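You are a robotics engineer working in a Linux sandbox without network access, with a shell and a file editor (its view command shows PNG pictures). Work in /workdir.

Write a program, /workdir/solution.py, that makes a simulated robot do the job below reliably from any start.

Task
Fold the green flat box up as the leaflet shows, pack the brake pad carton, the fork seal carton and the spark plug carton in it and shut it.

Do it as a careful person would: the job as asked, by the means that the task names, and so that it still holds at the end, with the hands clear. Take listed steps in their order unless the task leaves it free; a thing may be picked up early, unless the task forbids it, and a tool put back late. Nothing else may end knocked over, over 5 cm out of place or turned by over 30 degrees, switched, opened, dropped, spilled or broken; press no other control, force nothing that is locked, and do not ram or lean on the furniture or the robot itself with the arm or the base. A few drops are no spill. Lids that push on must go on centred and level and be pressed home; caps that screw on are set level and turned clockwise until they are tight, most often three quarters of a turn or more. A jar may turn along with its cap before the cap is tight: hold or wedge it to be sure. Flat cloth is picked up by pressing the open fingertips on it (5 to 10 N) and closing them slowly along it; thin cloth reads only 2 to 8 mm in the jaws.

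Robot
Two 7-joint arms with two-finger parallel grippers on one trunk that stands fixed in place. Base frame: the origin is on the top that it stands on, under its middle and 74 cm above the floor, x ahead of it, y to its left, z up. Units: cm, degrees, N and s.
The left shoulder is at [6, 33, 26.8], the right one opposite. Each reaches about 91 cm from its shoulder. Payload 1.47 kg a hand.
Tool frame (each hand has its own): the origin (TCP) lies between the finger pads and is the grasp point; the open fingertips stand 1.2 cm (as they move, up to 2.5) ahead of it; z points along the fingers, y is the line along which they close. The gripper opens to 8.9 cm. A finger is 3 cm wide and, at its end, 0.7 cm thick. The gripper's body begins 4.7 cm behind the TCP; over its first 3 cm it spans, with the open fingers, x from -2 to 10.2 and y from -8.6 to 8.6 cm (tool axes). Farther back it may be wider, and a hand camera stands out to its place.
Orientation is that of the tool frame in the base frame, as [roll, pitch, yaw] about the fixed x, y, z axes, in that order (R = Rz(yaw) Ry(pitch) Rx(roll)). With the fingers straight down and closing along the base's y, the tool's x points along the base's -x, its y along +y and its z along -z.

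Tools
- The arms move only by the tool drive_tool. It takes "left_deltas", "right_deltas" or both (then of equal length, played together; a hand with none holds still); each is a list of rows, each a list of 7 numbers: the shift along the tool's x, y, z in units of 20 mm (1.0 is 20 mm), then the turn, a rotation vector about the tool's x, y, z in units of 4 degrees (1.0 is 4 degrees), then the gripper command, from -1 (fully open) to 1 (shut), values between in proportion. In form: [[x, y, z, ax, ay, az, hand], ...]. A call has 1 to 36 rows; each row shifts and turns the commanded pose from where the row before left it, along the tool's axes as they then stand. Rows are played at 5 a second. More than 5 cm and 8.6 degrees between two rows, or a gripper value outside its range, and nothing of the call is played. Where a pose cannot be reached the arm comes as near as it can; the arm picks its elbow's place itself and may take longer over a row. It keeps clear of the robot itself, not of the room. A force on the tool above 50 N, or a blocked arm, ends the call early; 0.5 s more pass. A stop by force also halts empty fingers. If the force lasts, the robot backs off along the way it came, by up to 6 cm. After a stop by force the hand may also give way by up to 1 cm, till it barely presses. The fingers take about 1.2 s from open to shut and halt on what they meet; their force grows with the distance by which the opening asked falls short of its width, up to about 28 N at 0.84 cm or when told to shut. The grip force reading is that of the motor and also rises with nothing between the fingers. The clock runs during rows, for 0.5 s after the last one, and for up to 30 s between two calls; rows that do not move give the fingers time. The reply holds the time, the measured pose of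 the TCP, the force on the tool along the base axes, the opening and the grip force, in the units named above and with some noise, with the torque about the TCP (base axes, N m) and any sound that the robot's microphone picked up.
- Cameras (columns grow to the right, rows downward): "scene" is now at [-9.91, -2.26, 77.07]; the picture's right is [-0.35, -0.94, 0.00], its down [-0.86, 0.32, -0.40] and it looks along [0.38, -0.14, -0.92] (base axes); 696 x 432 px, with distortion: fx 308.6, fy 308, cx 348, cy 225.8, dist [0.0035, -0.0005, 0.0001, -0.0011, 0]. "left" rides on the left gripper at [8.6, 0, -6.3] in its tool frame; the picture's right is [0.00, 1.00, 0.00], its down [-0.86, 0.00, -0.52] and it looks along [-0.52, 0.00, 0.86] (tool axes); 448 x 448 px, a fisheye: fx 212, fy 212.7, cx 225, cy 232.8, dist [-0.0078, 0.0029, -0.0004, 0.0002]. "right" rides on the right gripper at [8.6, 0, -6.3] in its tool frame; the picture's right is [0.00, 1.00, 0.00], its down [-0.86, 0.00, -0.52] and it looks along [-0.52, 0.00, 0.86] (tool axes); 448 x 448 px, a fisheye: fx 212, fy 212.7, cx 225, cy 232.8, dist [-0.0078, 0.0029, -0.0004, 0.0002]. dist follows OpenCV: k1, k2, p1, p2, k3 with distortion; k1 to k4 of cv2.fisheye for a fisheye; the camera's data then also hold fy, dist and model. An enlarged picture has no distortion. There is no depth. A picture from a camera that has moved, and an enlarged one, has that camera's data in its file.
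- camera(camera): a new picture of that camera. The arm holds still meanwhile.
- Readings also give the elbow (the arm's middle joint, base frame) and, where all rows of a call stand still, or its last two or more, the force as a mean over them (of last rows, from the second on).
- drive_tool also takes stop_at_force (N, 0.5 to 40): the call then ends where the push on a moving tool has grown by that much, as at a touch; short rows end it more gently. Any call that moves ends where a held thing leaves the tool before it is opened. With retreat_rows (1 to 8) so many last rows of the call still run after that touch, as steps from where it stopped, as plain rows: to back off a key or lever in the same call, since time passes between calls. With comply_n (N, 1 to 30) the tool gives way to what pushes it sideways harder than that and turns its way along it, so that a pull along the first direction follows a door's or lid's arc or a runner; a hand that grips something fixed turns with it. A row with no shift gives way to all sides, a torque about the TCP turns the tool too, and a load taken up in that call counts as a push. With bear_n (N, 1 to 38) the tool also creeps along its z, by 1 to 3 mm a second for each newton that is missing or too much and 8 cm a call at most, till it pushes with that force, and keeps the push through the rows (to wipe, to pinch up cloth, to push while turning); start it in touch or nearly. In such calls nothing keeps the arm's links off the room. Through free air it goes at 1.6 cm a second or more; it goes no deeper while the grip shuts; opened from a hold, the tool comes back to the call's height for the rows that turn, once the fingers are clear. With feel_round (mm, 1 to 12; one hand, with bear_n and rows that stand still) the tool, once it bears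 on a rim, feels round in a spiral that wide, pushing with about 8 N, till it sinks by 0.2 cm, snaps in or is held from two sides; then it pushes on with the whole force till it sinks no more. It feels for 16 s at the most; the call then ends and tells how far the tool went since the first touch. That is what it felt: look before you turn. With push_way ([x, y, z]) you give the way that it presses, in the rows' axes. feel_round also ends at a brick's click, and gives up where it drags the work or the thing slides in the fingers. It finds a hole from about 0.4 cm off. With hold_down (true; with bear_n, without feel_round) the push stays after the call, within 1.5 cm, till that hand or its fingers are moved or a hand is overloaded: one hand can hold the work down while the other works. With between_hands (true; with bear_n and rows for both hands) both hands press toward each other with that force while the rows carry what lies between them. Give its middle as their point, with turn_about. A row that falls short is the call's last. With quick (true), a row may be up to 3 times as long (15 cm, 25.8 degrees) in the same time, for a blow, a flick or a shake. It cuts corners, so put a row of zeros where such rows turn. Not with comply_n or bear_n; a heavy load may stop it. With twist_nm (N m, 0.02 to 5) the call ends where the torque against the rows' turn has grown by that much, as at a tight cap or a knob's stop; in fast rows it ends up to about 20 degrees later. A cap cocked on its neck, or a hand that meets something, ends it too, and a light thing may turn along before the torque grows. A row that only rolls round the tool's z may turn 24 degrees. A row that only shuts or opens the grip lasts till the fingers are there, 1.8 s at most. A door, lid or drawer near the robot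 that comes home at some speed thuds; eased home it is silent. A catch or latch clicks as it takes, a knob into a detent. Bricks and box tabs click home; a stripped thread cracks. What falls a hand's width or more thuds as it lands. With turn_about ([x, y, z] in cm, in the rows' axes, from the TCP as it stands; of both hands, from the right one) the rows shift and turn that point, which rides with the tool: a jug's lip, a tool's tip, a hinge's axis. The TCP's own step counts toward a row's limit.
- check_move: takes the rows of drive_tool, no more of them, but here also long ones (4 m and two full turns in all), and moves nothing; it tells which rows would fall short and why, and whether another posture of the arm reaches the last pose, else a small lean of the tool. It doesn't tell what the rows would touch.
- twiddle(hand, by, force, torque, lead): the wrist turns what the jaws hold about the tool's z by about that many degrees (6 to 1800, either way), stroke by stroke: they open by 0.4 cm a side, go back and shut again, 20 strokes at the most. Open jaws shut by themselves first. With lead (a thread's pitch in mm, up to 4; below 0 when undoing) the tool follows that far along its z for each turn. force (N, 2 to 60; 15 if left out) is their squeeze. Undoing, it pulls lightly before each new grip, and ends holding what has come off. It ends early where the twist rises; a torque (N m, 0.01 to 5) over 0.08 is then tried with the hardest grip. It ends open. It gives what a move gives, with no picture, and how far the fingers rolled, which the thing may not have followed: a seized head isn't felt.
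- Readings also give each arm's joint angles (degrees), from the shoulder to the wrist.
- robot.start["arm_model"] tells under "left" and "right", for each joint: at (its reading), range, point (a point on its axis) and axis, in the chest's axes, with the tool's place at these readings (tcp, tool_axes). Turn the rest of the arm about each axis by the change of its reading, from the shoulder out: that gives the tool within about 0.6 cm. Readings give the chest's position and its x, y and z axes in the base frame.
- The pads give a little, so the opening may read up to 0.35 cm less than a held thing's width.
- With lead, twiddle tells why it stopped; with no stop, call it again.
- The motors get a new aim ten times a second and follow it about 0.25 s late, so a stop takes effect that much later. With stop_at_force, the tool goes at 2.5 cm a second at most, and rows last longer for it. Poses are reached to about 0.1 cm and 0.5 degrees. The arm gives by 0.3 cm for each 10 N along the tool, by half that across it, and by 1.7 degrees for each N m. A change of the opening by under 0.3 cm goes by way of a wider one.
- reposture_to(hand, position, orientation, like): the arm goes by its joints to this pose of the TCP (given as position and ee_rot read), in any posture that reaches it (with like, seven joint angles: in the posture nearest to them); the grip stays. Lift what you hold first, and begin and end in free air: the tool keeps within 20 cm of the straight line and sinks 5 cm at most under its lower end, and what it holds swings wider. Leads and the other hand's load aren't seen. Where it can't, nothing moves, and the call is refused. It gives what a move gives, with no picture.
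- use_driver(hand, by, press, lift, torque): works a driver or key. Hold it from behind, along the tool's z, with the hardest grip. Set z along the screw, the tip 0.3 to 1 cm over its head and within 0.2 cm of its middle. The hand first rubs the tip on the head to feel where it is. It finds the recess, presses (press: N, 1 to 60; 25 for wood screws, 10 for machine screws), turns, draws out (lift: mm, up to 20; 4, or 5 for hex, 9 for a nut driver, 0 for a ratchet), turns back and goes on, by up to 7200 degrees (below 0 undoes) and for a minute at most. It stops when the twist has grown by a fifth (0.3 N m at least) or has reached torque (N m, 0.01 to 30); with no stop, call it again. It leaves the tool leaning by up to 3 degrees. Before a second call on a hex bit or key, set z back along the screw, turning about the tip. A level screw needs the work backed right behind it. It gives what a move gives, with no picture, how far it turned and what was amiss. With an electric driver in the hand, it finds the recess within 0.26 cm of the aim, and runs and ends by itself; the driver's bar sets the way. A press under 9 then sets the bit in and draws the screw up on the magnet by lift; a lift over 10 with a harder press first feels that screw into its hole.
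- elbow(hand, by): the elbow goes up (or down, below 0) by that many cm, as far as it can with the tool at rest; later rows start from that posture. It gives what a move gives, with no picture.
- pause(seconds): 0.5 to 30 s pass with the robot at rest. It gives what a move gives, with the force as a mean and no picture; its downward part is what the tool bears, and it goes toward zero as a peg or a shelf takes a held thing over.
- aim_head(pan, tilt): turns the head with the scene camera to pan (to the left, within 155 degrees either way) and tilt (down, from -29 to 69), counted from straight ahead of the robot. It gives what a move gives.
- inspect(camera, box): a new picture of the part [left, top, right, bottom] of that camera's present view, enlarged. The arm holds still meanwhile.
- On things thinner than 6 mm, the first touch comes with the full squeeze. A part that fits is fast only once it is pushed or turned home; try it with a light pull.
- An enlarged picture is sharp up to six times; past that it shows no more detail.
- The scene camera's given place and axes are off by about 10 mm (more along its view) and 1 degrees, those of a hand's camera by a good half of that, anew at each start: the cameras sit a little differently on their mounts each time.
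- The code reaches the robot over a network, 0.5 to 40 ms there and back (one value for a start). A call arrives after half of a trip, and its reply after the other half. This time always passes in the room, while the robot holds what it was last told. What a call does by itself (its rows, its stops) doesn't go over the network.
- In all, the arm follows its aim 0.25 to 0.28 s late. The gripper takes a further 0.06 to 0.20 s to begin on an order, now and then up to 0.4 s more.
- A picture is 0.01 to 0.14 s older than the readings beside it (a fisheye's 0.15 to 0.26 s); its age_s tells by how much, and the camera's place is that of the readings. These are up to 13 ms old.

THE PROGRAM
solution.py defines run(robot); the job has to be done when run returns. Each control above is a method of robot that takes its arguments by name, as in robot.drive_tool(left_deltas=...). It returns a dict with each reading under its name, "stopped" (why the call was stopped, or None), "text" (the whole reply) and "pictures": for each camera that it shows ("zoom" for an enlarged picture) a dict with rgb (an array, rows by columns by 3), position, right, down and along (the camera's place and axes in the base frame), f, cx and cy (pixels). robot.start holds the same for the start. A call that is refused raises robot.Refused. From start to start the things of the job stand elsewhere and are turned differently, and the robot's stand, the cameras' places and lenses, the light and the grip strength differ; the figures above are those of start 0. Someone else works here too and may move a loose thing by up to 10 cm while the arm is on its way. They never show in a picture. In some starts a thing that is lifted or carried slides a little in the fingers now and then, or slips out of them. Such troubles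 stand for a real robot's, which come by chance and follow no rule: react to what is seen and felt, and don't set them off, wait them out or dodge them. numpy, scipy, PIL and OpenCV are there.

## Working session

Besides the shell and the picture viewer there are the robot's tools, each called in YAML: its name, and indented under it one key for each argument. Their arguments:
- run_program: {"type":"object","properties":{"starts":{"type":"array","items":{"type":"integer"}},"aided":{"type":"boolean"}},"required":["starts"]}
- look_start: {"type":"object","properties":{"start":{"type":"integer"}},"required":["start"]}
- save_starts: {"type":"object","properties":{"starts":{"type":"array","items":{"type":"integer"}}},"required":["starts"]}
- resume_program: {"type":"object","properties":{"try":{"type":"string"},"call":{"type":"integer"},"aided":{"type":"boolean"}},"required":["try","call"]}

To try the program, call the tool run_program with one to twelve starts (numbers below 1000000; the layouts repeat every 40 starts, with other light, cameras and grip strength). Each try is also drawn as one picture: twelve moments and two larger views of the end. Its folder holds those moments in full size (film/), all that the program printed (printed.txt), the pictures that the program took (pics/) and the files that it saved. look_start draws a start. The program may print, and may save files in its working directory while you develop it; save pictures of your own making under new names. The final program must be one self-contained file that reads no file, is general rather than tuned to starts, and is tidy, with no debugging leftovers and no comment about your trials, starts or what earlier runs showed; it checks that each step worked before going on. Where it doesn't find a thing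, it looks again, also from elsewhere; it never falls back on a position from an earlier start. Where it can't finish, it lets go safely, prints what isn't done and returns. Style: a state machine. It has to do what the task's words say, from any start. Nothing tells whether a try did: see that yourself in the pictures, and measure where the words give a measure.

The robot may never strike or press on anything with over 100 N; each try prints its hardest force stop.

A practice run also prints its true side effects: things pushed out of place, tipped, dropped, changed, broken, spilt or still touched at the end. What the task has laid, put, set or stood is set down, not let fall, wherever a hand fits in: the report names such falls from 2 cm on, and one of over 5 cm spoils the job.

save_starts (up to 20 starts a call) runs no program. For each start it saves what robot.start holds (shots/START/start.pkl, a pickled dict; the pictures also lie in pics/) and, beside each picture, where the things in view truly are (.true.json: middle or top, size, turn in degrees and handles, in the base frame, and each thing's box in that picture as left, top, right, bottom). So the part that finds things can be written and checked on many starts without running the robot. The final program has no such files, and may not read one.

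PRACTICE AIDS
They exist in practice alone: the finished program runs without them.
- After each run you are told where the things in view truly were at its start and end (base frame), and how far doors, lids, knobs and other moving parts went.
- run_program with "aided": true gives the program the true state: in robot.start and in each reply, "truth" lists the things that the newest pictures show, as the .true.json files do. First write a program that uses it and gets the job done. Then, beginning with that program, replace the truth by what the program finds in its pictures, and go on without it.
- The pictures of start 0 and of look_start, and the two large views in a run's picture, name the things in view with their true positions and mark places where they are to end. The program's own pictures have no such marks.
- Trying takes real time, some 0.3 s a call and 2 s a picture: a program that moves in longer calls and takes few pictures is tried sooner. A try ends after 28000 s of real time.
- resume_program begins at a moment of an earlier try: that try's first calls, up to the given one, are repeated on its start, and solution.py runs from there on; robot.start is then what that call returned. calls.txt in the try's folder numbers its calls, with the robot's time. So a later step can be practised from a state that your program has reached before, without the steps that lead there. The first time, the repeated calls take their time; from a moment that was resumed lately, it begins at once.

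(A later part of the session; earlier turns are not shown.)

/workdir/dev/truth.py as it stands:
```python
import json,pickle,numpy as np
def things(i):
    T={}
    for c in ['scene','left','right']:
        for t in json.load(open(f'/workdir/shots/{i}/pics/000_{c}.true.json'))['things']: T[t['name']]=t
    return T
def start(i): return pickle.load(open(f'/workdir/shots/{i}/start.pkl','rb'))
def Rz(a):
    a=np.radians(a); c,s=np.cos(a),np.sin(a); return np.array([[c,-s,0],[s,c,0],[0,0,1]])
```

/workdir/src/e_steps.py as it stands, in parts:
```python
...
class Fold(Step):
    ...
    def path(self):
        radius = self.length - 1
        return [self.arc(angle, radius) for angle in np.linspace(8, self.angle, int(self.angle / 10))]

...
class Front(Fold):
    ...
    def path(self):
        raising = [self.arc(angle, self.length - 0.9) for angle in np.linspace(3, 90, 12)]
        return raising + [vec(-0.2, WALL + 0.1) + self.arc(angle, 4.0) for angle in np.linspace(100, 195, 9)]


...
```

```bash
cd /workdir; cat src/e_steps.py src/f_plan.py; cat dev/rooms.py dev/tplan.py
```

```text
# ---------------------------------------------------------------- the steps of the leaflet

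CARD = 0.3
SIDE_X, WALL_Y, EAR_Y, LID_Y, WING_X, FLAP_Y, WALL = 9.65, 8.16, 7.81, 12.94, 9.2, 28.24, 4.8
FLOOR_MIDDLE, LID_MIDDLE = vec(0, 0, CARD), vec(0, 21, CARD)


def fingers_at(tip, rotation, width=0.):
    """The pose that puts the middle between the fingertips at a point."""
    return tip - rotation[:, 2] * finger_length(width), rotation, width


class Step:
    """One hand presses the card on the table at `hold`, leaning towards `away`; the other works."""
    hold, away, grounded = FLOOR_MIDDLE, 0., ()
    variants = (90, -90)

    def keys(self, variant):
        """The poses, in the box frame, that the working hand has to reach; the first is clear of the box."""
        raise NotImplementedError

    def holds(self):
        return [attitude(self.away + swing + side, 25, self.away + swing)
                for swing in (0, 50, -50) for side in (0, 90, -90)]


class Fold(Step):
    """Fold a panel that lies flat: prise its edge off the table, then push it over its crease."""
    lean = 18.

    def __init__(self, name, crease, out, length, angle, hold):
        self.name, self.crease, self.out, self.length, self.angle = name, vec(*crease, 0), out, length, angle
        self.hold, self.away = hold, out + 180
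        self.grounded = [self.crease + heading(out) * (length + 1.5)]

    def pose(self, variant, x, z, lean):
        """Shut fingers with their inner tip edge x out from the crease and z above the table."""
        out = heading(self.out)
        tip = self.crease + x * out + z * UP + TIP * (out * cos(lean) - UP * sin(lean))
        return fingers_at(tip, attitude(self.out + variant, lean, self.out))

    def arc(self, angle, radius):
        """Where a point of the panel's outer face is (x, z) at a fold angle."""
        return radius * cos(angle) + CARD / 2 * sin(angle), CARD / 2 * (1 - cos(angle)) + radius * sin(angle)

    def path(self):
        radius = self.length - 1
        return [self.arc(angle, radius) for angle in np.linspace(8, self.angle, int(self.angle / 10))]

    def keys(self, variant):
        path = self.path()
        return [self.pose(variant, self.length + 1, CLEAR, 0), self.pose(variant, self.length + 1, 0, 0),
                self.pose(variant, self.length + 1, 0.5, self.lean),
                self.pose(variant, *max(path, key=lambda point: point[1]), self.lean),
                self.pose(variant, *path[-1], self.lean)]


class Ear(Step):
    """Sweep an ear of a raised side round its upright crease."""
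    variants = (0, 90, 180, -90)

    def __init__(self, name, side, end):
        self.name, self.side, self.end = name, side, end
        self.away = azimuth(vec(-side, -end, 0))

    def pose(self, variant, angle, z=1.8):
        tip = vec(self.side * (SIDE_X + 0.3 - 4.2 * sin(angle)), self.end * (EAR_Y + 4.2 * cos(angle)), z)
        return fingers_at(tip, attitude(variant))

    def keys(self, variant):
        return [self.pose(variant, -55, CLEAR), self.pose(variant, -55), self.pose(variant, 115)]


class Front(Fold):
    """Raise the front wall and go on to bend its inner half over the ears."""

    def __init__(self):
        super().__init__('front wall', (0, -WALL_Y), -90., 10.05, 90, FLOOR_MIDDLE + [0, 1, 0])

    def path(self):
        raising = [self.arc(angle, self.length - 0.9) for angle in np.linspace(3, 90, 12)]
        return raising + [vec(-0.2, WALL + 0.1) + self.arc(angle, 4.0) for angle in np.linspace(100, 195, 9)]


class Lock(Step):
    """Pinch the inner wall down against the front wall until its tabs are in their slots."""
    name, hold, away = 'inner wall', FLOOR_MIDDLE + [0, 3, 0], 90.

    def pose(self, variant, y, z, lean, width):
        """The tip of the outer finger's pad y outside the front wall's crease and z above the table."""
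        tip = vec(0, -WALL_Y - y, z) + width / 2 * vec(0, cos(lean), sin(lean))
        return fingers_at(tip, attitude(variant - 90, lean, -90), width)

    def keys(self, variant):
        return [self.pose(variant, 4.5, CLEAR, 35, 7), self.pose(variant, 4.5, 2, 35, 7), self.pose(variant, 0.2, 1.5, 0, 4)]


class Lid(Fold):
    """Raise the back wall with the lid, and bring the lid down on the box."""

    def __init__(self):
        super().__init__('lid', (0, WALL_Y), 90., FLAP_Y - WALL_Y + CARD / 2, 90, FLOOR_MIDDLE)

    def path(self):
        raising = [self.arc(angle, self.length - 0.9) for angle in np.linspace(2, 90, 16)]
        return raising + [vec(0, WALL) + self.arc(angle, 14.2) for angle in np.linspace(96, 180, 13)]

    def keys(self, variant):
        return super().keys(variant)[:-1]


def mirrored(half):
    """Points 3 cm apart or less along an outline, of which the right half is given."""
    corners = np.array(half + [(-x, y) for x, y in half[::-1]] + half[:1], float)
    points = np.concatenate([np.linspace(a, b, int(norm(b - a) / 3) + 1, endpoint=False)
                             for a, b in zip(corners, corners[1:])])
    return np.c_[points, np.ones(len(points))]


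LID_OUTLINE = [(13.2, 18.3), (13.2, 26.2), (8.5, 28.2), (7.5, 32.2)]
FLAT = mirrored([(9.3, -18.4), (14.4, -13), (14.4, 13)] + LID_OUTLINE)
SIDES_UP = mirrored([(9.3, -18.4), (11, -13.7), (11, 13)] + LID_OUTLINE)
FRONT_UP = mirrored([(10, -8.5), (10, 13)] + LID_OUTLINE)
WINGS_UP = mirrored([(10, -8.5), (10, 28.5)])

STEPS = [  # each with the outline that the card has before it
    (Fold('left side', (-SIDE_X, 0), 180., WALL, 139, FLOOR_MIDDLE), FLAT),
    (Fold('right side', (SIDE_X, 0), 0., WALL, 139, FLOOR_MIDDLE), FLAT),
    (Ear('left front ear', -1, -1), SIDES_UP), (Ear('right front ear', 1, -1), SIDES_UP),
    (Ear('left back ear', -1, 1), SIDES_UP), (Ear('right back ear', 1, 1), SIDES_UP),
    (Front(), SIDES_UP), (Lock(), SIDES_UP),
    (Fold('left lid wing', (-WING_X, 22.2), 180., 4., 150, LID_MIDDLE), FRONT_UP),
    (Fold('right lid wing', (WING_X, 22.2), 0., 4., 150, LID_MIDDLE), FRONT_UP),
    (Fold('lid flap', (0, FLAP_Y), 90., 3.96, 168, LID_MIDDLE), FRONT_UP),
    (Lid(), WINGS_UP)]


# ---------------------------------------------------------------- choosing places and postures

AMPLE = 5.      # more room than this is no better


def placed(places, pose):
    """A pose of the box frame in the base frame, for one place of the box or many."""
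    position, rotation, width = pose
    return to_base(places, position), turn(UP, np.asarray(places)[..., 2]) @ rotation, width


@dataclass
class Stance:
    """How both arms stand for a step."""
    room: float
    worker: str
    variant: float
    posture: np.ndarray
    hold: tuple
    hold_posture: np.ndarray


def stances(body, step, places, swivels=(0.,)):
    """For each way to do a step: the room that it leaves at each place of the box, and the way itself."""
    def reach(hand, poses, swivel):
        arm = body.arms[hand]
        postures, slack = arm.follow([placed(places, pose) for pose in poses], swivel)
        balls = arm.balls(postures)
        return np.minimum(slack, body.room.clearance(balls).min(0)), postures[0], balls[1:]

    for worker in HANDS:
        holds = []
        for rotation in step.holds():
            poses = [fingers_at(step.hold + UP * height, rotation) for height in (CLEAR, 0)]
            holds += [(poses[1], *reach(OTHER[worker], poses, swivel)) for swivel in swivels]
        for variant in step.variants:
            for swivel in swivels:
                room, posture, balls = reach(worker, step.keys(variant), swivel)
                for hold, hold_room, hold_posture, hold_balls in holds:
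                    least = np.minimum(room, hold_room)
                    good = least > -3
                    if good.any():
                        least[good] = np.minimum(least[good], gap_between(balls[:, good], hold_balls[:, good]).min(0) + 2)
                        yield Stance(least, worker, variant, posture, hold, hold_posture)


def footing(room, step, outline, places):
    """How well the card lies at places: clear of everything, and on the table where it is worked on."""
    def spread(points):
        return to_base(places[:, None], np.array(points))
    pressed = [(x, y, 0) for x in (-7, 7) for y in (-6, 12)] + [step.hold + [0, 3, 0]] + list(step.grounded)
    return np.minimum(room.distance(spread(outline)).min(1) + 1, room.inside(spread(pressed)).min(1) - 1)


class Chart:
    """Places of the box on a grid, and how well each step can be done at each."""
    spacing = vec(3.5, 3.5, 15)

    def __init__(self, body):
        self.body = body
        axes = np.arange(14, 52, 3.5), np.arange(-35, 36, 3.5), np.arange(-180, 180, 15)
        self.places = np.stack(np.meshgrid(*axes, indexing='ij'), -1).reshape(-1, 3)
        self.ratings = [self.rate(step, outline) for step, outline in STEPS]

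    def rate(self, step, outline):
        rating = footing(self.body.room, step, outline, self.places)
        fit = rating > 2
        best = np.full(fit.sum(), -9.)
        for stance in stances(self.body, step, self.places[fit]):
            best = np.maximum(best, stance.room)
        rating[~fit] = -9
        rating[fit] = np.minimum(np.minimum(rating[fit], best), AMPLE)
        return rating

    def plan(self, first, place):
        """Places for the steps from the first on: much room for each, and few moves between them."""
        def effort(a, b):
            way = norm(a[..., :2] - b[..., :2]) + np.abs(wrap(a[..., 2] - b[..., 2])) / 3
            return np.where(way > 3, 4 + way / 15, 0)
        before, cost, links = np.array([place]), np.zeros(1), []
        for rating in self.ratings[first:]:
            fit = np.argsort(-rating)[:max(20, (rating > 0).sum())]
            total = cost[:, None] + effort(before[:, None], self.places[fit])
            links.append((self.places[fit], total.argmin(0)))
            before, cost = self.places[fit], total.min(0) + (AMPLE - rating[fit]) ** 2 / 2
        places, i = [], cost.argmin()
        for options, link in links[::-1]:
            places.insert(0, options[i])
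            i = link[i]
        return places


def dev_room(i,body,leaf=None):
    feet=[a.foot for a in body.arms.values()]
    if i in (0,11,23,25): return Room(-45.,vec(-100,-25),vec(62,55),vec(56,2.9,-45),feet)
    if i in (7,9): return Room(90.,vec(-100,-54),vec(58,26),vec(-13,30,90),feet)
    if i in (15,16,19,24,27,31,36): return Room(90.,vec(-100,-47),vec(42,30),vec(-19,14,90),feet)
    if i==12: return Room(45.,vec(-60,-32),vec(105,48),vec(33,77,45),feet)
    return Room(-45.,vec(-70,-25),vec(90,55),vec(*(leaf or (68,-12)),-45),feet)
import sys,time; sys.path.insert(0,'/workdir/dev')
import truth
exec(''.join(open(f'/workdir/src/{n}.py').read() for n in('a_head','b_arm','c_body','e_steps','f_plan'))+open('/workdir/dev/rooms.py').read())
np.set_printoptions(precision=1,suppress=True,linewidth=200)
class R: pass
for i in map(int,sys.argv[1:]):
    r=R(); r.start=truth.start(i); T=truth.things(i); b=Body(r); b.room=dev_room(i,b,T['box leaflet']['centre'][:2] if 'box leaflet' in T else None)
    t=time.time(); ch=Chart(b); box=T['green flat box']; pl=ch.plan(0,vec(*box['centre'][:2],box['yaw']))
    print('start',i,box['centre'],box['yaw'],round(time.time()-t))
    for (s,o),ra,p in zip(STEPS,ch.ratings,pl):
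        st=max(stances(b,s,p[None]),key=lambda x:x.room[0])
        print(f'  {s.name:16s}',(ra>0).sum(),(ra>3).sum(),p,st.room,st.worker,st.variant)
```

View /workdir/start0/pics/000_scene.png

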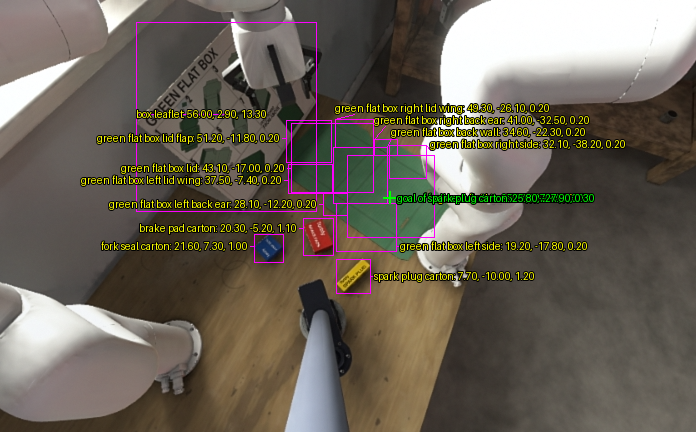

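```bash
cd /workdir; cat dev/lib0.py; cat dev/e6.py; cat dev/truth.py dev/cam.py dev/stands.py dev/mont.py; ls runs/031_start11 runs/031_start11/film
```

```text
import numpy as np, time
from scipy.spatial.transform import Rotation as Rot
np.set_printoptions(precision=2, suppress=True, linewidth=200)
def Rz(a): return Rot.from_euler('z',a,degrees=True).as_matrix()
def Rx(a): return Rot.from_euler('x',a,degrees=True).as_matrix()
def Ry(a): return Rot.from_euler('y',a,degrees=True).as_matrix()
DOWN=np.diag([-1.,1,-1])
def grip(w): return float(np.clip(1-2*w/8.9,-1,1))
class Bot:
    def __init__(s,robot):
        s.r=robot; s.last=robot.start; s.truth={}; s.note(robot.start)
        s.log=print
        s.cmd={h:s.pose(h) for h in('left','right')}
        s.w={h:(s.last[h+'_gripper_width'] if s.last[h+'_gripper_width']>0.7 else 0.) for h in('left','right')}
    def note(s,r):
        if 'left_position' in r: s.last=r
        for t in r.get('truth') or []: s.truth[t['name']]=t
        return r
    def pose(s,h): return np.array(s.last[h+'_position'],float), Rot.from_euler('xyz',s.last[h+'_ee_rot'],degrees=True).as_matrix()
    def force(s,h): return np.array(s.last[h+'_force'])
    def sync(s,h): s.cmd[h]=s.pose(h)
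    def rows(s,h,way,step,turn,least=1):
        p,R=s.cmd[h]; w=s.w[h]; out=[]
        for q,Q,w2 in way:
            q=p if q is None else np.array(q,float); Q=R if Q is None else Q; w2=w if w2 is None else w2
            rv=Rot.from_matrix(R.T@Q).as_rotvec()
            n=max(least,int(np.ceil(max(np.linalg.norm(q-p)/step,np.degrees(np.linalg.norm(rv))/turn,abs(w2-w)/1.4)-1e-6)))
            Ri=R
            for i in range(n):
                out.append([*(Ri.T@(q-p)/n/2),*(np.degrees(rv)/n/4),grip(w+(w2-w)*(i+1)/n)])
                Ri=Ri@Rot.from_rotvec(rv/n).as_matrix()
            p,R,w=q,Q,w2
        return [[float(v) for v in r] for r in out],(p,R),w
    def move(s,h,way,step=3.,turn=7.,**kw):
        rows,end,w=s.rows(h,way,step,turn)
        for i in range(0,len(rows),36):
            r=s.note(s.r.drive_tool(**{h+'_deltas':rows[i:i+36]},**kw))
            if r['stopped']:
                if 'as was asked' not in r['stopped']: print('  STOP',r['stopped'][:200])
                break
        s.w[h]=w
        s.cmd[h]=end
        if r['stopped'] or kw.get('bear_n') or kw.get('comply_n'): s.sync(h)
        return r
    def move2(s,wl,wr,step=3.,turn=7.,**kw):
        rows={'left':[],'right':[]}; keep=dict(s.cmd)
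        for a,b in zip(wl,wr):
            n=max(len(s.rows(h,[x],step,turn)[0]) for h,x in(('left',a),('right',b)))
            for h,x in(('left',a),('right',b)):
                r,s.cmd[h],s.w[h]=s.rows(h,[x],step,turn,n); rows[h]+=r
        for i in range(0,len(rows['left']),36):
            r=s.note(s.r.drive_tool(left_deltas=rows['left'][i:i+36],right_deltas=rows['right'][i:i+36],**kw))
            if r['stopped']:
                print('  STOP',r['stopped'][:200]); s.sync('left'); s.sync('right'); break
        return r
    def to(s,h,p=None,R=None,w=None,**kw): return s.move(h,[(p,R,w)],**kw)
    def press(s,h,F,d=(0,0,-1),first=0.15,limit=3.):
        d=np.array(d,float); k=45.; gone=0; f=-s.force(h)@d
        for i in range(12):
            if abs(F-f)<max(1.5,0.12*F) or gone>limit: break
            st=float(np.clip((F-f)/k,-0.5,0.5 if f>2 else first))
            s.move(h,[(s.cmd[h][0]+st*d,None,None),(None,None,None)]); gone+=st
            g=-s.force(h)@d
            if f>2 and (g-f)/st>0: k=float(np.clip((g-f)/st*1.1,12,120))
            f=g
        return f
    def repo(s,h,p,R,**kw):
        r=s.note(s.r.reposture_to(hand=h,position=[float(v) for v in p],orientation=[float(v) for v in Rot.from_matrix(R).as_euler('xyz',degrees=True)],**kw))
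        s.cmd[h]=(np.array(p,float),R); return r
    def cam(s,c): return s.note(s.r.camera(camera=c))
    def box(s):
        t=s.truth['green flat box']; c=np.array(t['centre']); c[2]=0
        return c,Rz(t['yaw'])
    def angles(s):
        b=s.truth['green flat box']
        ab=lambda n:''.join(w[0] for w in n[15:].split()).upper()
        return f"box {b['centre']} yaw {b['yaw']} tilt {b['tilt']} "+' '.join(f"{ab(n)}={t['now']:.0f}" for n,t in sorted(s.truth.items()) if 'now' in t and abs(t['now'])>0.5)
    def show(s,h,tag=''):
        c,B=s.box(); p,R=s.pose(h)
        print(tag,f"t{s.last['clock']}",'p',B.T@(p-c),'F',B.T@s.force(h),'w',s.last[h+'_gripper_width'],s.last[h+'_finger_force'],(s.last['stopped'] or '')[:70], s.last.get('sound') or '','|',s.angles())

TIPW=[0,1,3,5,7,8.9]; TIPL=[2.43,2.5,2.5,2.29,1.88,1.21]
def tiplen(w): return -2.98+np.sqrt(30.25-(w/2-0.9)**2)
CT=np.column_stack([[0,1,0],[-0.856,0,-0.517],[-0.517,0,0.856]])
def cam_pose(cpos, look, down_hint):
    cpos=np.array(cpos,float)
    look=np.array(look,float)-cpos; look/=np.linalg.norm(look)
    right=np.cross(down_hint,look); right/=np.linalg.norm(right)
    C=np.column_stack([right,np.cross(look,right),look])
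    R=Rot.from_matrix(C@np.linalg.inv(CT)).as_matrix()
    return cpos-R@np.array([8.6,0,-6.3]), R
def tip_pose(tip,R,w,side):
    """TCP place that puts the inner tip edge of the finger on the tool's side*y at tip."""
    return np.array(tip)-R@np.array([0,side*w/2,tiplen(w)])
def run(robot):
    b=Bot(robot); c,B=b.box(); h='right'
    W=lambda x,y,z: c+B@np.array([x,y,z])
    b.to('left',[42,45,25],Rz(90)@DOWN)
    for name,R,ds in(('back',B@Rz(180)@DOWN,(0.12,0.3,0.5,0.7,0.9,1.2,1.6,2,2.5,3,3.5,4,5,6)),('x',B@Rz(90)@DOWN,(0.12,0.3,0.7,1.5,3,4.5,6))):
        T=lambda y,z: W(-22,y,z)-R@[0,0,2.43]
        b.to(h,T(-21,6),R,0); b.to(h,T(-19,1)); print(name,B.T@R[:,0],b.last['right_joint angles']); y=-18.5
        for d in ds:
            b.to(h,T(y,-d)); b.to(h,T(-14,-d),step=0.25,stop_at_force=3); b.note(robot.pause(seconds=0.5))
            p,Q=b.pose(h); t=B.T@(p+Q@[0,0,2.43]-c); print(d,t[1:],B.T@b.force(h)); y=t[1]-(0.8 if d<1 else 1.3)
            if d in(0.5,3):
                b.press(h,8,B[:,1]); b.to(h,b.cmd[h][0]+[0,0,-0.8],step=0.2); p,Q=b.pose(h); print('   slide',B.T@(p+Q@[0,0,2.43]-c),B.T@b.force(h))
            b.to(h,T(y,-d))
        b.to(h,T(-22,6))
import json,pickle,numpy as np
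def things(i):
    T={}
    for c in ['scene','left','right']:
        for t in json.load(open(f'/workdir/shots/{i}/pics/000_{c}.true.json'))['things']: T[t['name']]=t
    return T
def start(i): return pickle.load(open(f'/workdir/shots/{i}/start.pkl','rb'))
def Rz(a):
    a=np.radians(a); c,s=np.cos(a),np.sin(a); return np.array([[c,-s,0],[s,c,0],[0,0,1]])
import numpy as np, cv2, json
from PIL import Image
def load(path):
    p=json.load(open(path[:-4]+'.json')); p['rgb']=np.array(Image.open(path).convert('RGB')); return p
def project(p,P):
    P=np.asarray(P,float)-np.array(p['position'])
    x=P@np.array(p['right']); y=P@np.array(p['down']); z=P@np.array(p['along'])
    f=p['f']; fy=p.get('fy',f)
    if p.get('model')=='fisheye':
        r=np.hypot(x,y); th=np.arctan2(r,z); k=p['dist']
        td=th*(1+k[0]*th**2+k[1]*th**4+k[2]*th**6+k[3]*th**8); s=td/np.maximum(r,1e-9)
        u,v=x*s,y*s; ok=th<1.1
    else:
        ok=z>1; z=np.maximum(z,1e-3); u,v=x/z,y/z
        if 'dist' in p:
            k1,k2,p1,p2,k3=p['dist']; r2=u*u+v*v; ok&=r2<3; g=1+k1*r2+k2*r2**2+k3*r2**3
            u,v=u*g+2*p1*u*v+p2*(r2+2*u*u), v*g+p1*(r2+2*v*v)+2*p2*u*v
    return np.stack([p['cx']+f*u,p['cy']+fy*v],-1),ok
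def ortho(p,c,yaw,xr,yr,res,z=0.):
    xs=np.arange(xr[0],xr[1],res); ys=np.arange(yr[1],yr[0],-res)
    X,Y=np.meshgrid(xs,ys); a=np.radians(yaw)
    P=np.stack([c[0]+X*np.cos(a)-Y*np.sin(a),c[1]+X*np.sin(a)+Y*np.cos(a),X*0+z],-1)
    uv,ok=project(p,P); uv[~ok]=-10
    return cv2.remap(p['rgb'],uv[...,0].astype('f4'),uv[...,1].astype('f4'),cv2.INTER_CUBIC)
import sys; sys.path.insert(0,'/workdir/dev')
from truth import *; from cam import *; from mont import mont
ims=[]
for i in map(int,sys.argv[1:]):
    p=load(f'/workdir/shots/{i}/pics/000_scene.png')
    o=np.ascontiguousarray(ortho(p,[0,0],-90,(-100,100),(-60,120),0.5))
    for v in range(-100,101,20):
        cv2.line(o,(int((v+100)*2),0),(int((v+100)*2),359),(255,255,0) if v==0 else (90,90,160),1); cv2.line(o,(0,int((120-v)*2)),(399,int((120-v)*2)),(255,255,0) if v==0 else (90,90,160),1)
    ims.append(Image.fromarray(o))
mont(ims,'/workdir/view/m.png',4,labels=sys.argv[1:])
import sys
from PIL import Image, ImageDraw
def mont(files, out, cols=3, size=None, labels=None):
    ims=[Image.open(f).convert('RGB') if isinstance(f,str) else f for f in files]
    if size: ims=[i.resize(size, Image.LANCZOS) for i in ims]
    w=max(i.width for i in ims); h=max(i.height for i in ims)
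    rows=(len(ims)+cols-1)//cols
    M=Image.new('RGB',(w*cols,h*rows))
    for k,i in enumerate(ims):
        M.paste(i,((k%cols)*w,(k//cols)*h))
        if labels: ImageDraw.Draw(M).text(((k%cols)*w+3,(k//cols)*h+3),str(labels[k]),fill=(255,255,0))
    M.save(out)
if __name__=='__main__':
    mont(sys.argv[3:],sys.argv[1],int(sys.argv[2]),labels=[f.split('/')[-1] for f in sys.argv[3:]])
runs/031_start11:
calls.txt
film
film.png
printed.txt
solution.py

runs/031_start11/film:
00_32s.png
01_46s.png
02_52s.png
03_66s.png
04_74s.png
05_92s.png
06_100s.png
07_139s.png
08_170s.png
09_203s.png
10_224s.png
11_247s.png
```

```bash
cd /workdir; python - <<'E'
import sys; sys.path.insert(0,'dev')
import truth
for i in range(40):
    T=truth.things(i)
    s=''
    for k in ('green flat box','brake pad carton','fork seal carton','spark plug carton','box leaflet'):
        if k in T:
            t=T[k]; s+=f" {k[:5]}:({t['centre'][0]:.0f},{t['centre'][1]:.0f},{t.get('yaw',0):.0f})"
        else: s+=f' {k[:5]}:-'
    st=truth.start(i)
    print(i,s, st['head pan, tilt'] if 'head pan, tilt' in st else '')
E
```

```text
0  green:(26,-28,-58) brake:(20,-5,-177) fork :(22,7,25) spark:(8,-10,-66) box l:(56,3,-45) [-20.4, 66.4]
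1  green:(52,-57,-24) brake:(36,-43,-9) fork :(44,-29,152) spark:(50,-22,-156) box l:(79,-23,-45) [-53.3, 58.0]
2  green:(37,-56,-44) brake:(29,-39,-152) fork :(57,-22,-52) spark:(45,-23,-125) box l:- [-26.5, 54.5]
3  green:(52,-66,-40) brake:(37,-28,-156) fork :(49,-28,72) spark:(34,-40,72) box l:- [-48.9, 50.9]
4  green:(49,-62,-25) brake:(35,-41,59) fork :(60,-22,83) spark:(45,-23,-136) box l:- [-47.2, 47.9]
5  green:(46,-55,-52) brake:(33,-26,-101) fork :(30,-38,10) spark:(44,-30,-137) box l:(68,-11,-45) [-26.9, 53.7]
6  green:(44,-58,-75) brake:(42,-27,133) fork :(35,-35,-43) spark:(55,-25,-167) box l:- [-29.7, 51.5]
7  green:(30,40,124) brake:(35,10,-21) fork :(13,9,113) spark:(24,3,-145) box l:- [21.4, 63.4]
8  green:(45,-57,-42) brake:(38,-23,88) fork :(49,-25,-25) spark:(31,-40,74) box l:(75,-18,-45) [-26.0, 54.8]
9  green:(26,42,58) brake:(33,14,-35) fork :(5,12,-44) spark:(24,1,-148) box l:- [41.2, 61.6]
10  green:(50,-55,-46) brake:(37,-27,-63) fork :(29,-37,-48) spark:(43,-16,54) box l:(77,-18,-45) [-44.2, 51.5]
11  green:(32,-32,-69) brake:(22,-6,-16) fork :(9,-11,-138) spark:(21,11,39) box l:(56,3,-45) [-17.2, 62.8]
12  green:(64,49,6) brake:(39,28,-144) fork :(44,44,59) spark:(54,25,116) box l:(33,77,46) [36.5, 45.1]
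13  green:(42,-57,-38) brake:(50,-17,48) fork :(32,-35,104) spark:(40,-27,177) box l:- [-35.9, 52.6]
14  green:(43,-57,-66) brake:(39,-32,155) fork :(34,-39,-27) spark:(42,-12,134) box l:(68,-13,-39) [-28.3, 53.3]
15  green:(32,23,68) brake:(32,3,-164) fork :(11,5,-50) spark:(26,-11,24) box l:- [13.1, 62.5]
16  green:(32,18,62) brake:(26,-8,-91) fork :(9,2,-58) spark:(11,-6,-2) box l:- [7.8, 66.5]
17  green:(42,-57,-21) brake:(33,-24,-173) fork :(49,-16,87) spark:(39,-17,129) box l:- [-50.3, 62.9]
18  green:(50,-63,-22) brake:(53,-26,-125) fork :(62,-28,-130) spark:(37,-39,137) box l:- [-47.3, 41.3]
19  green:(28,25,102) brake:(12,3,26) fork :(22,-2,27) spark:(35,-7,117) box l:- [18.5, 65.8]
20  green:(49,-57,-18) brake:(39,-23,-147) fork :(48,-17,126) spark:(29,-37,131) box l:- [-37.3, 56.1]
21  green:(51,-63,-53) brake:(42,-29,106) fork :(54,-31,-148) spark:(37,-40,27) box l:- [-27.9, 50.3]
22  green:(48,-52,-83) brake:(37,-27,94) fork :(50,-22,1) spark:(28,-37,-112) box l:- [-27.1, 51.4]
23  green:(29,-33,-34) brake:(25,3,61) fork :(9,-16,-144) spark:(12,-8,-28) box l:(55,1,-41) [-13.4, 65.7]
24  green:(24,20,87) brake:(11,-9,168) fork :(21,-13,-74) spark:(30,-1,-178) box l:- [18.0, 61.4]
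25  green:(30,-31,-70) brake:(11,1,-57) fork :(22,1,-43) spark:(22,-14,-141) box l:(55,3,-45) [-32.6, 66.7]
26  green:(52,-60,-60) brake:(40,-31,0) fork :(32,-41,96) spark:(56,-21,27) box l:(78,-21,-44) [-40.4, 49.9]
27  green:(24,24,66) brake:(6,-11,138) fork :(12,5,-8) spark:(22,-8,25) box l:- [10.2, 69.3]
28  green:(41,-57,-51) brake:(34,-19,-40) fork :(40,-13,-65) spark:(44,-26,-132) box l:- [-26.8, 53.9]
29  green:(50,-57,-50) brake:(41,-33,-44) fork :(34,-43,9) spark:(52,-22,-97) box l:- [-48.1, 57.6]
30  green:(45,-52,-60) brake:(33,-27,167) fork :(50,-17,124) spark:(48,-29,-158) box l:- [-28.9, 52.9]
31  green:(30,19,92) brake:(18,-14,179) fork :(0,-10,-66) spark:(31,-4,71) box l:- [17.6, 66.7]
32  green:(47,-58,-47) brake:(32,-32,95) fork :(52,-19,-119) spark:(41,-23,26) box l:(77,-20,-45) [-28.3, 52.8]
33  green:(48,-65,-75) brake:(50,-16,-108) fork :(37,-32,80) spark:(36,-46,159) box l:- [-32.9, 49.7]
34  green:(50,-59,-51) brake:(52,-33,138) fork :(41,-27,22) spark:(32,-49,21) box l:- [-52.6, 44.4]
35  green:(51,-56,-53) brake:(34,-28,150) fork :(44,-24,-104) spark:(30,-37,147) box l:- [-33.0, 48.0]
36  green:(32,26,71) brake:(29,-0,153) fork :(13,5,66) spark:(16,-7,-21) box l:- [20.3, 64.7]
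37  green:(52,-64,-35) brake:(41,-44,-170) fork :(50,-18,-11) spark:(43,-32,47) box l:- [-45.9, 47.4]
38  green:(39,-54,-52) brake:(39,-27,33) fork :(54,-22,44) spark:(26,-37,30) box l:- [-48.7, 42.0]
39  green:(47,-56,-20) brake:(37,-18,-165) fork :(50,-13,-120) spark:(30,-36,97) box l:- [-20.5, 56.4]
```

```bash
cd /workdir; for r in 007_start8 009_start8 012_start8; do echo "=== $r"; awk '/^def run/,0' runs/$r/solution.py | cut -c1-220 | head -34; echo '--'; tail -12 runs/$r/printed.txt | cut -c1-200; done
```

```text
=== 007_start8
def run(robot):
    b=Bot(robot); h='right'; c,B=b.box()
    W=lambda x,y,z: c+B@np.array([x,y,z])
    p,R=cam_pose(W(0,4,34),W(0,4,0),B@[1,0,0])
    b.repo(h,p,R); r=b.cam(h)
    for bx in ([124,140,224,240],[224,140,324,240],[124,230,224,330],[224,230,324,330]): robot.inspect(camera=h,box=bx)
    r=b.cam(h); print([t['name'] for t in r['truth']])
    # tool y along box +Y is B@DOWN; want tool y along box X
    R0=B@Rz(90)@DOWN   # tool y = -X
    b.repo(h,W(12,0,10),R0); b.show(h,'over'); print(b.last['right_joint angles'])
    # right side: inner finger is tool +y side
    def P(ang,w,z=0.3,x=9.4):
        R=B@Ry(-ang)@Rz(90)@DOWN
        return tip_pose(W(x,0,z),R,w,1),R,w
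    b.move(h,[P(-2.4,6,1.5)]); b.show(h,'pre')
    b.move(h,[P(-2.4,6,0.15)],step=0.3); b.show(h,'down')
    b.move(h,[P(-2.6,5.4,0.15)]); b.show(h,'close')
    b.move(h,[P(-2.6,4.9,0.15)]); b.show(h,'close')
    for a in (3,10,20,30,40):
        b.move(h,[P(a,4.8,0.15)],turn=3); b.show(h,f'lift {a}')
    b.move(h,[P(40,6,0.15)]); b.show(h,'open')
    b.note(robot.pause(seconds=3)); b.show(h,'wait')
    b.move(h,[P(40,6,6)]); b.show(h,'up')
--
pre t6.2 p [12.48 -0.02  3.6 ] F [-0.34  0.23  0.1 ] w 5.94 0.1   | box [45.3, -57.2, 0.2] yaw -42.0 tilt 0 
down t7.8 p [12.49  0.03  2.28] F [-0.82 -0.74  2.2 ] w 6.03 1.0   | box [45.3, -57.2, 0.2] yaw -42.0 tilt 0 
close t8.5 p [12.14  0.    2.4 ] F [0.45 0.4  1.4 ] w 5.4 0.0   | box [45.4, -57.3, 0.2] yaw -42.0 tilt 0 
close t9.8 p [12.09 -0.02  2.48] F [ 0.91 -0.26  1.9 ] w 4.92 0.6   | box [45.2, -57.2, 0.2] yaw -42.0 tilt 0 
lift 3 t11.3 p [11.72  0.03  2.78] F [0.04 0.85 1.9 ] w 4.8 0.0   | box [45.2, -57.2, 0.2] yaw -42.0 tilt 0 
lift 10 t12.4 p [11.49 -0.01  3.05] F [-1.21 -0.15  4.4 ] w 4.8 0.8   | box [45.2, -57.2, 0.2] yaw -42.0 tilt 0 
lift 20 t13.8 p [10.71  0.01  3.31] F [-1.74 -0.76  4.3 ] w 4.88 0.3   | box [45.3, -57.3, 0.2] yaw -42.0 tilt 0 
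lift 30 t15.1 p [10.09  0.04  3.52] F [ 0.33 -0.51  2.3 ] w 4.83 0.1   | box [45.4, -57.4, 0.2] yaw -42.0 tilt 0 
lift 40 t16.5 p [9.36 0.03 3.58] F [-1.37 -0.42  4.7 ] w 4.85 0.1   | box [45.5, -57.4, 0.2] yaw -42.0 tilt 0 
open t17.8 p [9.81 0.06 3.73] F [ 0.56 -0.03  3.4 ] w 6.01 0.0   | box [45.6, -57.5, 0.2] yaw -42.0 tilt 0 
wait t21.3 p [9.81 0.06 3.73] F [-1.4   0.22  3.8 ] w 6.01 0.0   | box [45.6, -57.5, 0.2] yaw -42.0 tilt 0 
up t22.4 p [ 9.89 -0.03  9.46] F [-0.04  0.5   1.3 ] w 5.99 0.0   | box [45.6, -57.5, 0.2] yaw -42.0 tilt 0 
=== 009_start8
def run(robot):
    b=Bot(robot); h='right'; c,B=b.box()
    W=lambda x,y,z: c+B@np.array([x,y,z])
    p,R=cam_pose(W(-2,4,40),W(-2,4,0),B@[0,1,0])
    b.repo(h,p,R); r=b.cam(h); print(len(r['truth']))
    R0=B@Rz(90)@DOWN   # tool y = -X
    b.repo(h,W(0,0,10),R0)
    b.to(h,None,None,5)
    robot.inspect(camera=h,box=[130,250,230,350])
    # support function of the fingertip, on the floor panel
    for ax,ay in [(0,0),(10,0),(20,0),(35,0),(50,0),(0,10),(0,20),(0,30),(0,45),(0,-20),(0,-45),(20,30)]:
        R=R0@Rx(ax)@Ry(ay)
        pts=np.array([[x,y,2.29] for x in(-1.5,1.5) for y in (-3.2,-2.5,2.5,3.2)])
        low=-(pts@R.T)[:,2].min()
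        b.to(h,W(0,0,low+0.3+2),R)
        b.to(h,W(0,0,low+0.3+0.4),R)
        b.to(h,W(0,0,low-0.3),step=0.05,stop_at_force=2.5)
        p,Rm=b.pose(h)
        print(ax,ay,'box-model tip z',round(p[2]+(pts@Rm.T)[:,2].min(),3),b.force(h),b.last['right_gripper_width'])
        b.to(h,W(0,0,low+0.3+2),R)
--
0 0 box-model tip z 0.292 [-0.4  0.5  0.7] 4.97
10 0 box-model tip z 0.251 [0.  0.1 0.7] 4.99
20 0 box-model tip z 0.242 [0.1 0.6 0.1] 4.96
35 0 box-model tip z 0.199 [ 0.6 -0.4  0.8] 4.95
50 0 box-model tip z 0.335 [ 0.   0.1 -0.2] 4.95
0 10 box-model tip z 0.284 [-0.6  0.5  0.9] 5.0
0 20 box-model tip z 0.285 [-0.2  0.6  0.7] 5.0
0 30 box-model tip z 0.298 [-0.3  0.1  0.4] 5.0
0 45 box-model tip z 0.276 [-0.2 -0.4  1.5] 5.0
0 -20 box-model tip z 0.29 [0.2 0.2 1.2] 5.0
0 -45 box-model tip z 0.29 [-0.7  0.4  0.6] 5.0
20 30 box-model tip z 0.207 [ 0.1 -0.7  2.1] 4.95
=== 012_start8
def run(robot):
    b=Bot(robot); h='right'; c,B=b.box()
    W=lambda x,y,z: c+B@np.array([x,y,z])
    p,R=cam_pose(W(-2,4,40),W(-2,4,0),B@[0,1,0])
    b.repo(h,p,R); r=b.cam(h)
    R0=B@Rz(90)@DOWN   # tool y = -X
    def err(tag):
        p,R=b.pose(h); w=b.last['right_gripper_width']; c,B=b.box()
        print(tag,'F',B.T@b.force(h),'w',w,b.last['right_finger_force'],(b.last['stopped'] or '')[:50],'RS',b.truth['green flat box right side']['now'],
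          'tips',(B.T@(p+R@[0,w/2,tiplen(w)]-c))[[0,2]],(B.T@(p+R@[0,-w/2,tiplen(w)]-c))[[0,2]])
    b.repo(h,W(12,0,10),R0)
    def P(ang,w,z,x):
        R=B@Ry(-ang)@Rz(90)@DOWN
        return tip_pose(W(x,0,z),R,w,1),R,w
    for name,x0,z,t0,seq in [
        ('A',9.0,-0.5,-2.8,[[(-2.8,5.4),(-2.8,4.7)],[(2,4.7),(8,4.7),(14,4.7)],[(20,4.7),(26,4.4)],[(32,4.4),(38,4.4),(44,4.4)]]),
        ('B',7.0,-0.7,-2.0,[[(-2,7.4),(-2,6.7)],[(2,6.7),(6,6.7),(10,6.4)],[(14,6.1),(18,5.8)],[(22,5.5),(26,5.2),(30,4.9)]])]:
        c,B=b.box(); w0=14.45-x0+0.6
        b.move(h,[P(t0,w0,1.5,x0)])
        b.move(h,[P(t0,w0,z,x0)],step=0.5); err(name+' down')
        for s in seq:
            r=b.move(h,[P(a,w,z,x0) for a,w in s]); err(str(s[-1]))
            if r['stopped']: break
        a,w=s[-1]
        b.move(h,[P(a,w+2,z,x0)]); err('open')
        b.move(h,[P(a,w+2,6,x0)]); b.move(h,[P(0,w+2,8,x0)]);err('up')
        if b.truth['green flat box right side']['now']>5: break
--
A down F [-3.02 -0.83 10.3 ] w 6.27 4.0  RS 0.0 tips [9.08 0.3 ] [15.34  0.01]
(-2.8, 4.7) F [3.08 0.62 8.7 ] w 4.92 5.2  RS 0.4 tips [9.56 0.3 ] [14.48  0.1 ]
(14, 4.7) F [ 0.33 -0.37  2.6 ] w 4.76 0.1 stopped in row 3 (right hand): the held thing left RS 0.2 tips [9.21 0.26] [13.89  1.15]
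open F [-2.39  0.41  5.3 ] w 6.8 2.0  RS 0.2 tips [ 8.58 -0.27] [15.19  1.32]
up F [ 0.2  -0.22 -0.8 ] w 6.71 0.1  RS 0.2 tips [8.5  7.86] [15.21  7.86]
B down F [-4.68 -1.52 16.5 ] w 8.37 8.8  RS 0.2 tips [7.   0.26] [15.36 -0.08]
(-2, 6.7) F [ 3.83 -1.26  6.3 ] w 7.07 9.8  RS 0.8 tips [7.34 0.28] [14.4   0.08]
(10, 6.4) F [1.43 0.35 3.1 ] w 6.49 0.1 stopped in row 3 (right hand): the held thing left RS 1.1 tips [ 6.66 -0.1 ] [13.07  0.9 ]
open F [-1.91  0.03  5.1 ] w 8.55 2.2  RS 1.1 tips [ 5.96 -0.54] [14.38  0.91]
up F [ 0.1  -0.57 -1.  ] w 8.36 0.1  RS 1.1 tips [6.14 7.79] [14.5   7.84]
```

```bash
cd /workdir; for r in 029_start11 031_start11; do echo "=== $r"; awk '/^def run/,0' runs/$r/solution.py | cut -c1-240 | head -44; echo '--'; tail -22 runs/$r/printed.txt | cut -c1-200; done
```

```text
=== 029_start11
def run(robot):
    b=Bot(robot); c,B=b.box()
    W=lambda x,y,z: c+B@np.array([x,y,z])
    def err(tag):
        b.note(robot.pause(seconds=0.5))
        c,B=b.box(); o=''
        for h in('left','right'):
            p,R=b.pose(h); o+=f" {h[0]} F{(B.T@b.force(h))[[0,2]].round(1)} {(B.T@(p+R@[0,(1 if h=='right' else -1)*b.last[h+'_gripper_width']/2,tiplen(b.last[h+'_gripper_width'])]-c))[[0,2]]}"
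            assert np.linalg.norm(p-b.cmd[h][0])<2.5,(h,b.last[h+'_joint angles'])
        print(tag,o,b.angles()[4:], b.last.get('sound') or '')
    def P(s,lean,x,z,y=6):
        R=B@Ry(s*lean)@Rz(90)@DOWN   # camera to -Y
        R=R@Rz(180)
        return W(s*x,y,z)-R@[0,0,2.43]+0.55*(B@Ry(s*lean)@[s,0,0]),R,0
    def both(L,**kw): b.move2([P(-1,*a) for a in L],[P(1,*a) for a in L],**kw)
    b.move2([([35,5,30],Rz(90)@DOWN,None)],[([42,-45,30],Rz(90)@DOWN,None)])
    b.to('right',*P(1,0,12,30)[:2]); b.cam('right')
    def Q(s,lean,x,z,y=6,w=7):
        R=B@Ry(s*lean)@Rz(-90)@DOWN
        return tip_pose(W(s*x,y,z),R,w,s),R,w
    def pads(L,**kw): b.move2([Q(-1,*a) for a in L],[Q(1,*a) for a in L],**kw)
    pads([(6,15.2,10)]); b.cam('left'); print(b.last['left_joint angles'],b.last['right_joint angles'])
    pads([(6,15.2,0.5)]); err('near'); pads([(6,15.2,-0.2)]); err('down')
    pads([(6,14.2,-0.2)],step=0.3); err('touch'); pads([(6,13.4,-0.15)],step=0.3); err('squeeze')
    def arc(a,sq=0.95): a=np.radians(a); return 6+np.degrees(a)*0.5,9.65+4.8*np.cos(a)-sq*max(0.3,np.cos(a*2)**2),4.7*np.sin(a)
    pads([(6,13.4,1.3)],step=0.4); err('lift')
    for x in (13.1,12.8,12.5,12.2):
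        pads([(6,x,1.5)],step=0.3); err(f'x {x}')
        if b.truth['green flat box left side']['now']>12: break
    for a in (24,32,40,50,60):
        pads([arc(a)],step=0.4); err(f'arc {a}')
        if a>10 and b.truth['green flat box left side']['now']<3: return
    pads([(25,16,2.5),(25,16,6)],step=1); err('free')
    both([(10,16,6),(10,15,0.5),(10,13.5,1.5)]); err('again')
    if b.truth['green flat box left side']['now']<20: return
    def A(a,r=3.6):
        l=min(40,max(10,a-60)); a=np.radians(a); return l,9.65+r*np.cos(a)+0.15*np.sin(a),0.15+r*np.sin(a)-0.15*np.cos(a)
    for a in (75,90,105,120,135,150,165):
        both([A(a-7),A(a)],step=1); err(f'a {a}')
        if max(np.linalg.norm(b.force(h)) for h in('left','right'))>15: break
        if a in (90,120):
            both([A(a-30),A(a-50),A(a-70)],step=1); err('   back'); both([A(a-50),A(a-30),A(a-15)],step=1)
    both([A(x) for x in range(a,20,-15)],step=1); err('   back')
    b.note(robot.pause(seconds=20)); err('   20s'); b.cam('left'); b.cam('scene')
--
[45.2, 26.0, 19.1, 103.4, -10.4, 46.3, 90.0] [-19.4, -7.7, 3.8, 143.6, 7.3, 47.8, -41.6]
near  l F[ 0.1 -0.8] [-15.29   0.58] r F[0.  0.3] [15.2   0.49] [32.0, -32.4, 0.2] yaw -69.0 tilt 0  
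down  l F[-0.2  2.6] [-15.19   0.05] r F[-0.1  3. ] [15.33  0.03] [32.0, -32.4, 0.2] yaw -69.0 tilt 0  
touch  l F[-3.3  4.8] [-14.46   0.05] r F[2.3 3.4] [14.35  0.05] [32.0, -32.5, 0.2] yaw -69.0 tilt 0  
squeeze  l F[-15.4   8.9] [-14.43   0.03] r F[15.1  0.9] [14.31  0.15] [32.0, -32.5, 0.2] yaw -69.0 tilt 0 RS=1 
lift  l F[-13.9  -0.7] [-14.35   0.91] r F[13.5  0.9] [14.32  1.67] [32.0, -32.3, 1.1] yaw -69.0 tilt 1 BW=-1 LS=3 RS=3 
x 13.1  l F[-16.5  -0.5] [-14.32   0.95] r F[17.6 -0.1] [14.17  1.9 ] [32.0, -32.4, 0.5] yaw -69.0 tilt 1 LS=11 RS=13 
x 12.8  l F[-19.3   0.9] [-14.24   1.07] r F[17.3  4.1] [13.85  2.18] [32.1, -32.5, 0.2] yaw -69.0 tilt 0 LS=12 RS=26 
arc 24  l F[-7.7 -0.7] [-14.3    1.64] r F[7.2 0.4] [14.04  2.12] [32.0, -32.5, 0.8] yaw -69.0 tilt 1 BW=-1 LS=8 RS=21 
arc 32  l F[-9.9 -0.1] [-14.28   2.22] r F[ 9.4 -0.1] [14.01  2.71] [32.0, -32.5, 1.3] yaw -69.0 tilt 1 BW=-2 LS=7 L=-1 RS=22 
arc 40  l F[0.8 0.6] [-14.01   3.06] r F[0.3 0.1] [12.05  3.06] [32.3, -33.3, 0.2] yaw -69.0 tilt 0 RS=9 
=== 031_start11
def run(robot):
    b=Bot(robot); c,B=b.box(); h='right'
    W=lambda x,y,z: c+B@np.array([x,y,z])
    def err(tag):
        b.note(robot.pause(seconds=0.5))
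        c,B=b.box(); p,R=b.pose(h)
        print(tag,f"F{(B.T@b.force(h)).round(1)} {(B.T@(p+R@[0,0,2.43]-c))[[0,2]]}",b.force('left')[2],b.angles()[22:], b.last.get('sound') or '')
    def P(s,lean,x,z,y=0):
        R=B@Ry(s*lean)@Rz(-90)@DOWN
        return W(s*x,y,z)-R@[0,0,2.43]+0.55*(B@Ry(s*lean)@[s,0,0]),R,0
    b.move2([(b.cmd['left'][0]+[0,0,6],None,None),P(-1,20,2,8)],[(b.cmd['right'][0]+[0,0,6],None,None),P(1,25,16,6)])
    b.to('left',*P(-1,20,1,1.5)); b.to('left',*P(-1,20,1,0),step=0.3,stop_at_force=4); b.press('left',20); c,B=b.box()
    def A(a,r=3.5):
        a=np.radians(a); return P(1,25,9.65+r*np.cos(a)+0.15*np.sin(a),0.15+r*np.sin(a)-0.15*np.cos(a))
    b.move(h,[P(1,25,15.5,1),P(1,25,15.5,0.45),P(1,25,14.2,0.45)],step=0.5); err('under')
    b.move(h,[P(1,25,13.9,1.2),P(1,25,13.0,2)],step=0.5); err('up')
    if b.truth['green flat box right side']['now']<20: return
    go=lambda a: b.move(h,[A(x) for x in range(50,a,12)]+[A(a)],step=1)
    back=lambda a: b.move(h,[A(x) for x in range(a,40,-15)]+[P(1,25,15,2)],step=1)
    for hold in (0,0,0,0,10,30,30,0):
        go(128); err('a')
        if hold: b.note(robot.pause(seconds=hold)); err(f'  held {hold}')
        back(128); err('     back')
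    for i in range(3): b.note(robot.pause(seconds=20)); err('   20s')
--
a F[2.7 1.1 2.2] [8.3  2.75] 18.2  yaw -69.0 tilt 0 RS=125 
     back F[ 0.4  1.5 -0.7] [15.52  1.65] 17.8  yaw -69.0 tilt 0 RS=66 
a F[ 4.1 -1.5  0.7] [8.32 2.74] 18.8  yaw -69.0 tilt 0 RS=124 
     back F[-0.4 -0.2 -0.6] [15.48  1.56] 18.1  yaw -69.0 tilt 0 RS=69 
a F[ 4.3 -0.8  1.2] [8.36 2.75] 17.1  yaw -69.0 tilt 0 RS=123 
     back F[ 0.1  0.1 -0.7] [15.59  1.63] 16.9  yaw -69.0 tilt 0 RS=71 
a F[ 4.2 -1.6  1.1] [8.33 2.7 ] 16.6  yaw -69.0 tilt 0 RS=124 
     back F[ 0.  -0.2 -0.4] [15.6   1.62] 18.4  yaw -69.0 tilt 0 RS=72 
a F[ 3.7 -0.4  1.4] [8.28 2.7 ] 17.4  yaw -69.0 tilt 0 RS=125 
  held 10 F[4.3 0.1 1.8] [8.27 2.7 ] 16.4  yaw -69.0 tilt 0 RS=125 
     back F[-0.4 -0.7  0.1] [15.6   1.66] 16.5  yaw -69.0 tilt 0 RS=74 
a F[2.6 0.2 1.6] [8.32 2.73] 16.5  yaw -69.0 tilt 0 RS=124 
  held 30 F[ 2.2 -0.2  2.4] [8.32 2.73] 16.9  yaw -69.0 tilt 0 RS=124 
     back F[-0.2  0.5  0.7] [15.59  1.67] 16.4  yaw -69.0 tilt 0 RS=74 
a F[3.9 0.1 1.3] [8.36 2.65] 15.6  yaw -69.0 tilt 0 RS=124 
  held 30 F[ 3.7 -0.6  1.2] [8.33 2.65] 16.7  yaw -69.0 tilt 0 RS=124 
     back F[ 0.1 -0.3 -0.2] [15.7   1.62] 17.5  yaw -69.0 tilt 0 RS=74 
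a F[ 3.7 -1.7  1. ] [8.44 2.66] 16.0  yaw -69.0 tilt 0 RS=123 
     back F[ 0.1 -0.1 -0.5] [15.67  1.6 ] 16.7  yaw -69.0 tilt 0 RS=74 
   20s F[0.  0.4 0.1] [15.68  1.6 ] 16.1  yaw -69.0 tilt 0 RS=74 
   20s F[-0.2  1.1 -0.7] [15.68  1.6 ] 16.5  yaw -69.0 tilt 0 RS=74 
   20s F[-0.1 -1.1 -0.2] [15.68  1.6 ] 15.6  yaw -69.0 tilt 0 RS=74 
```

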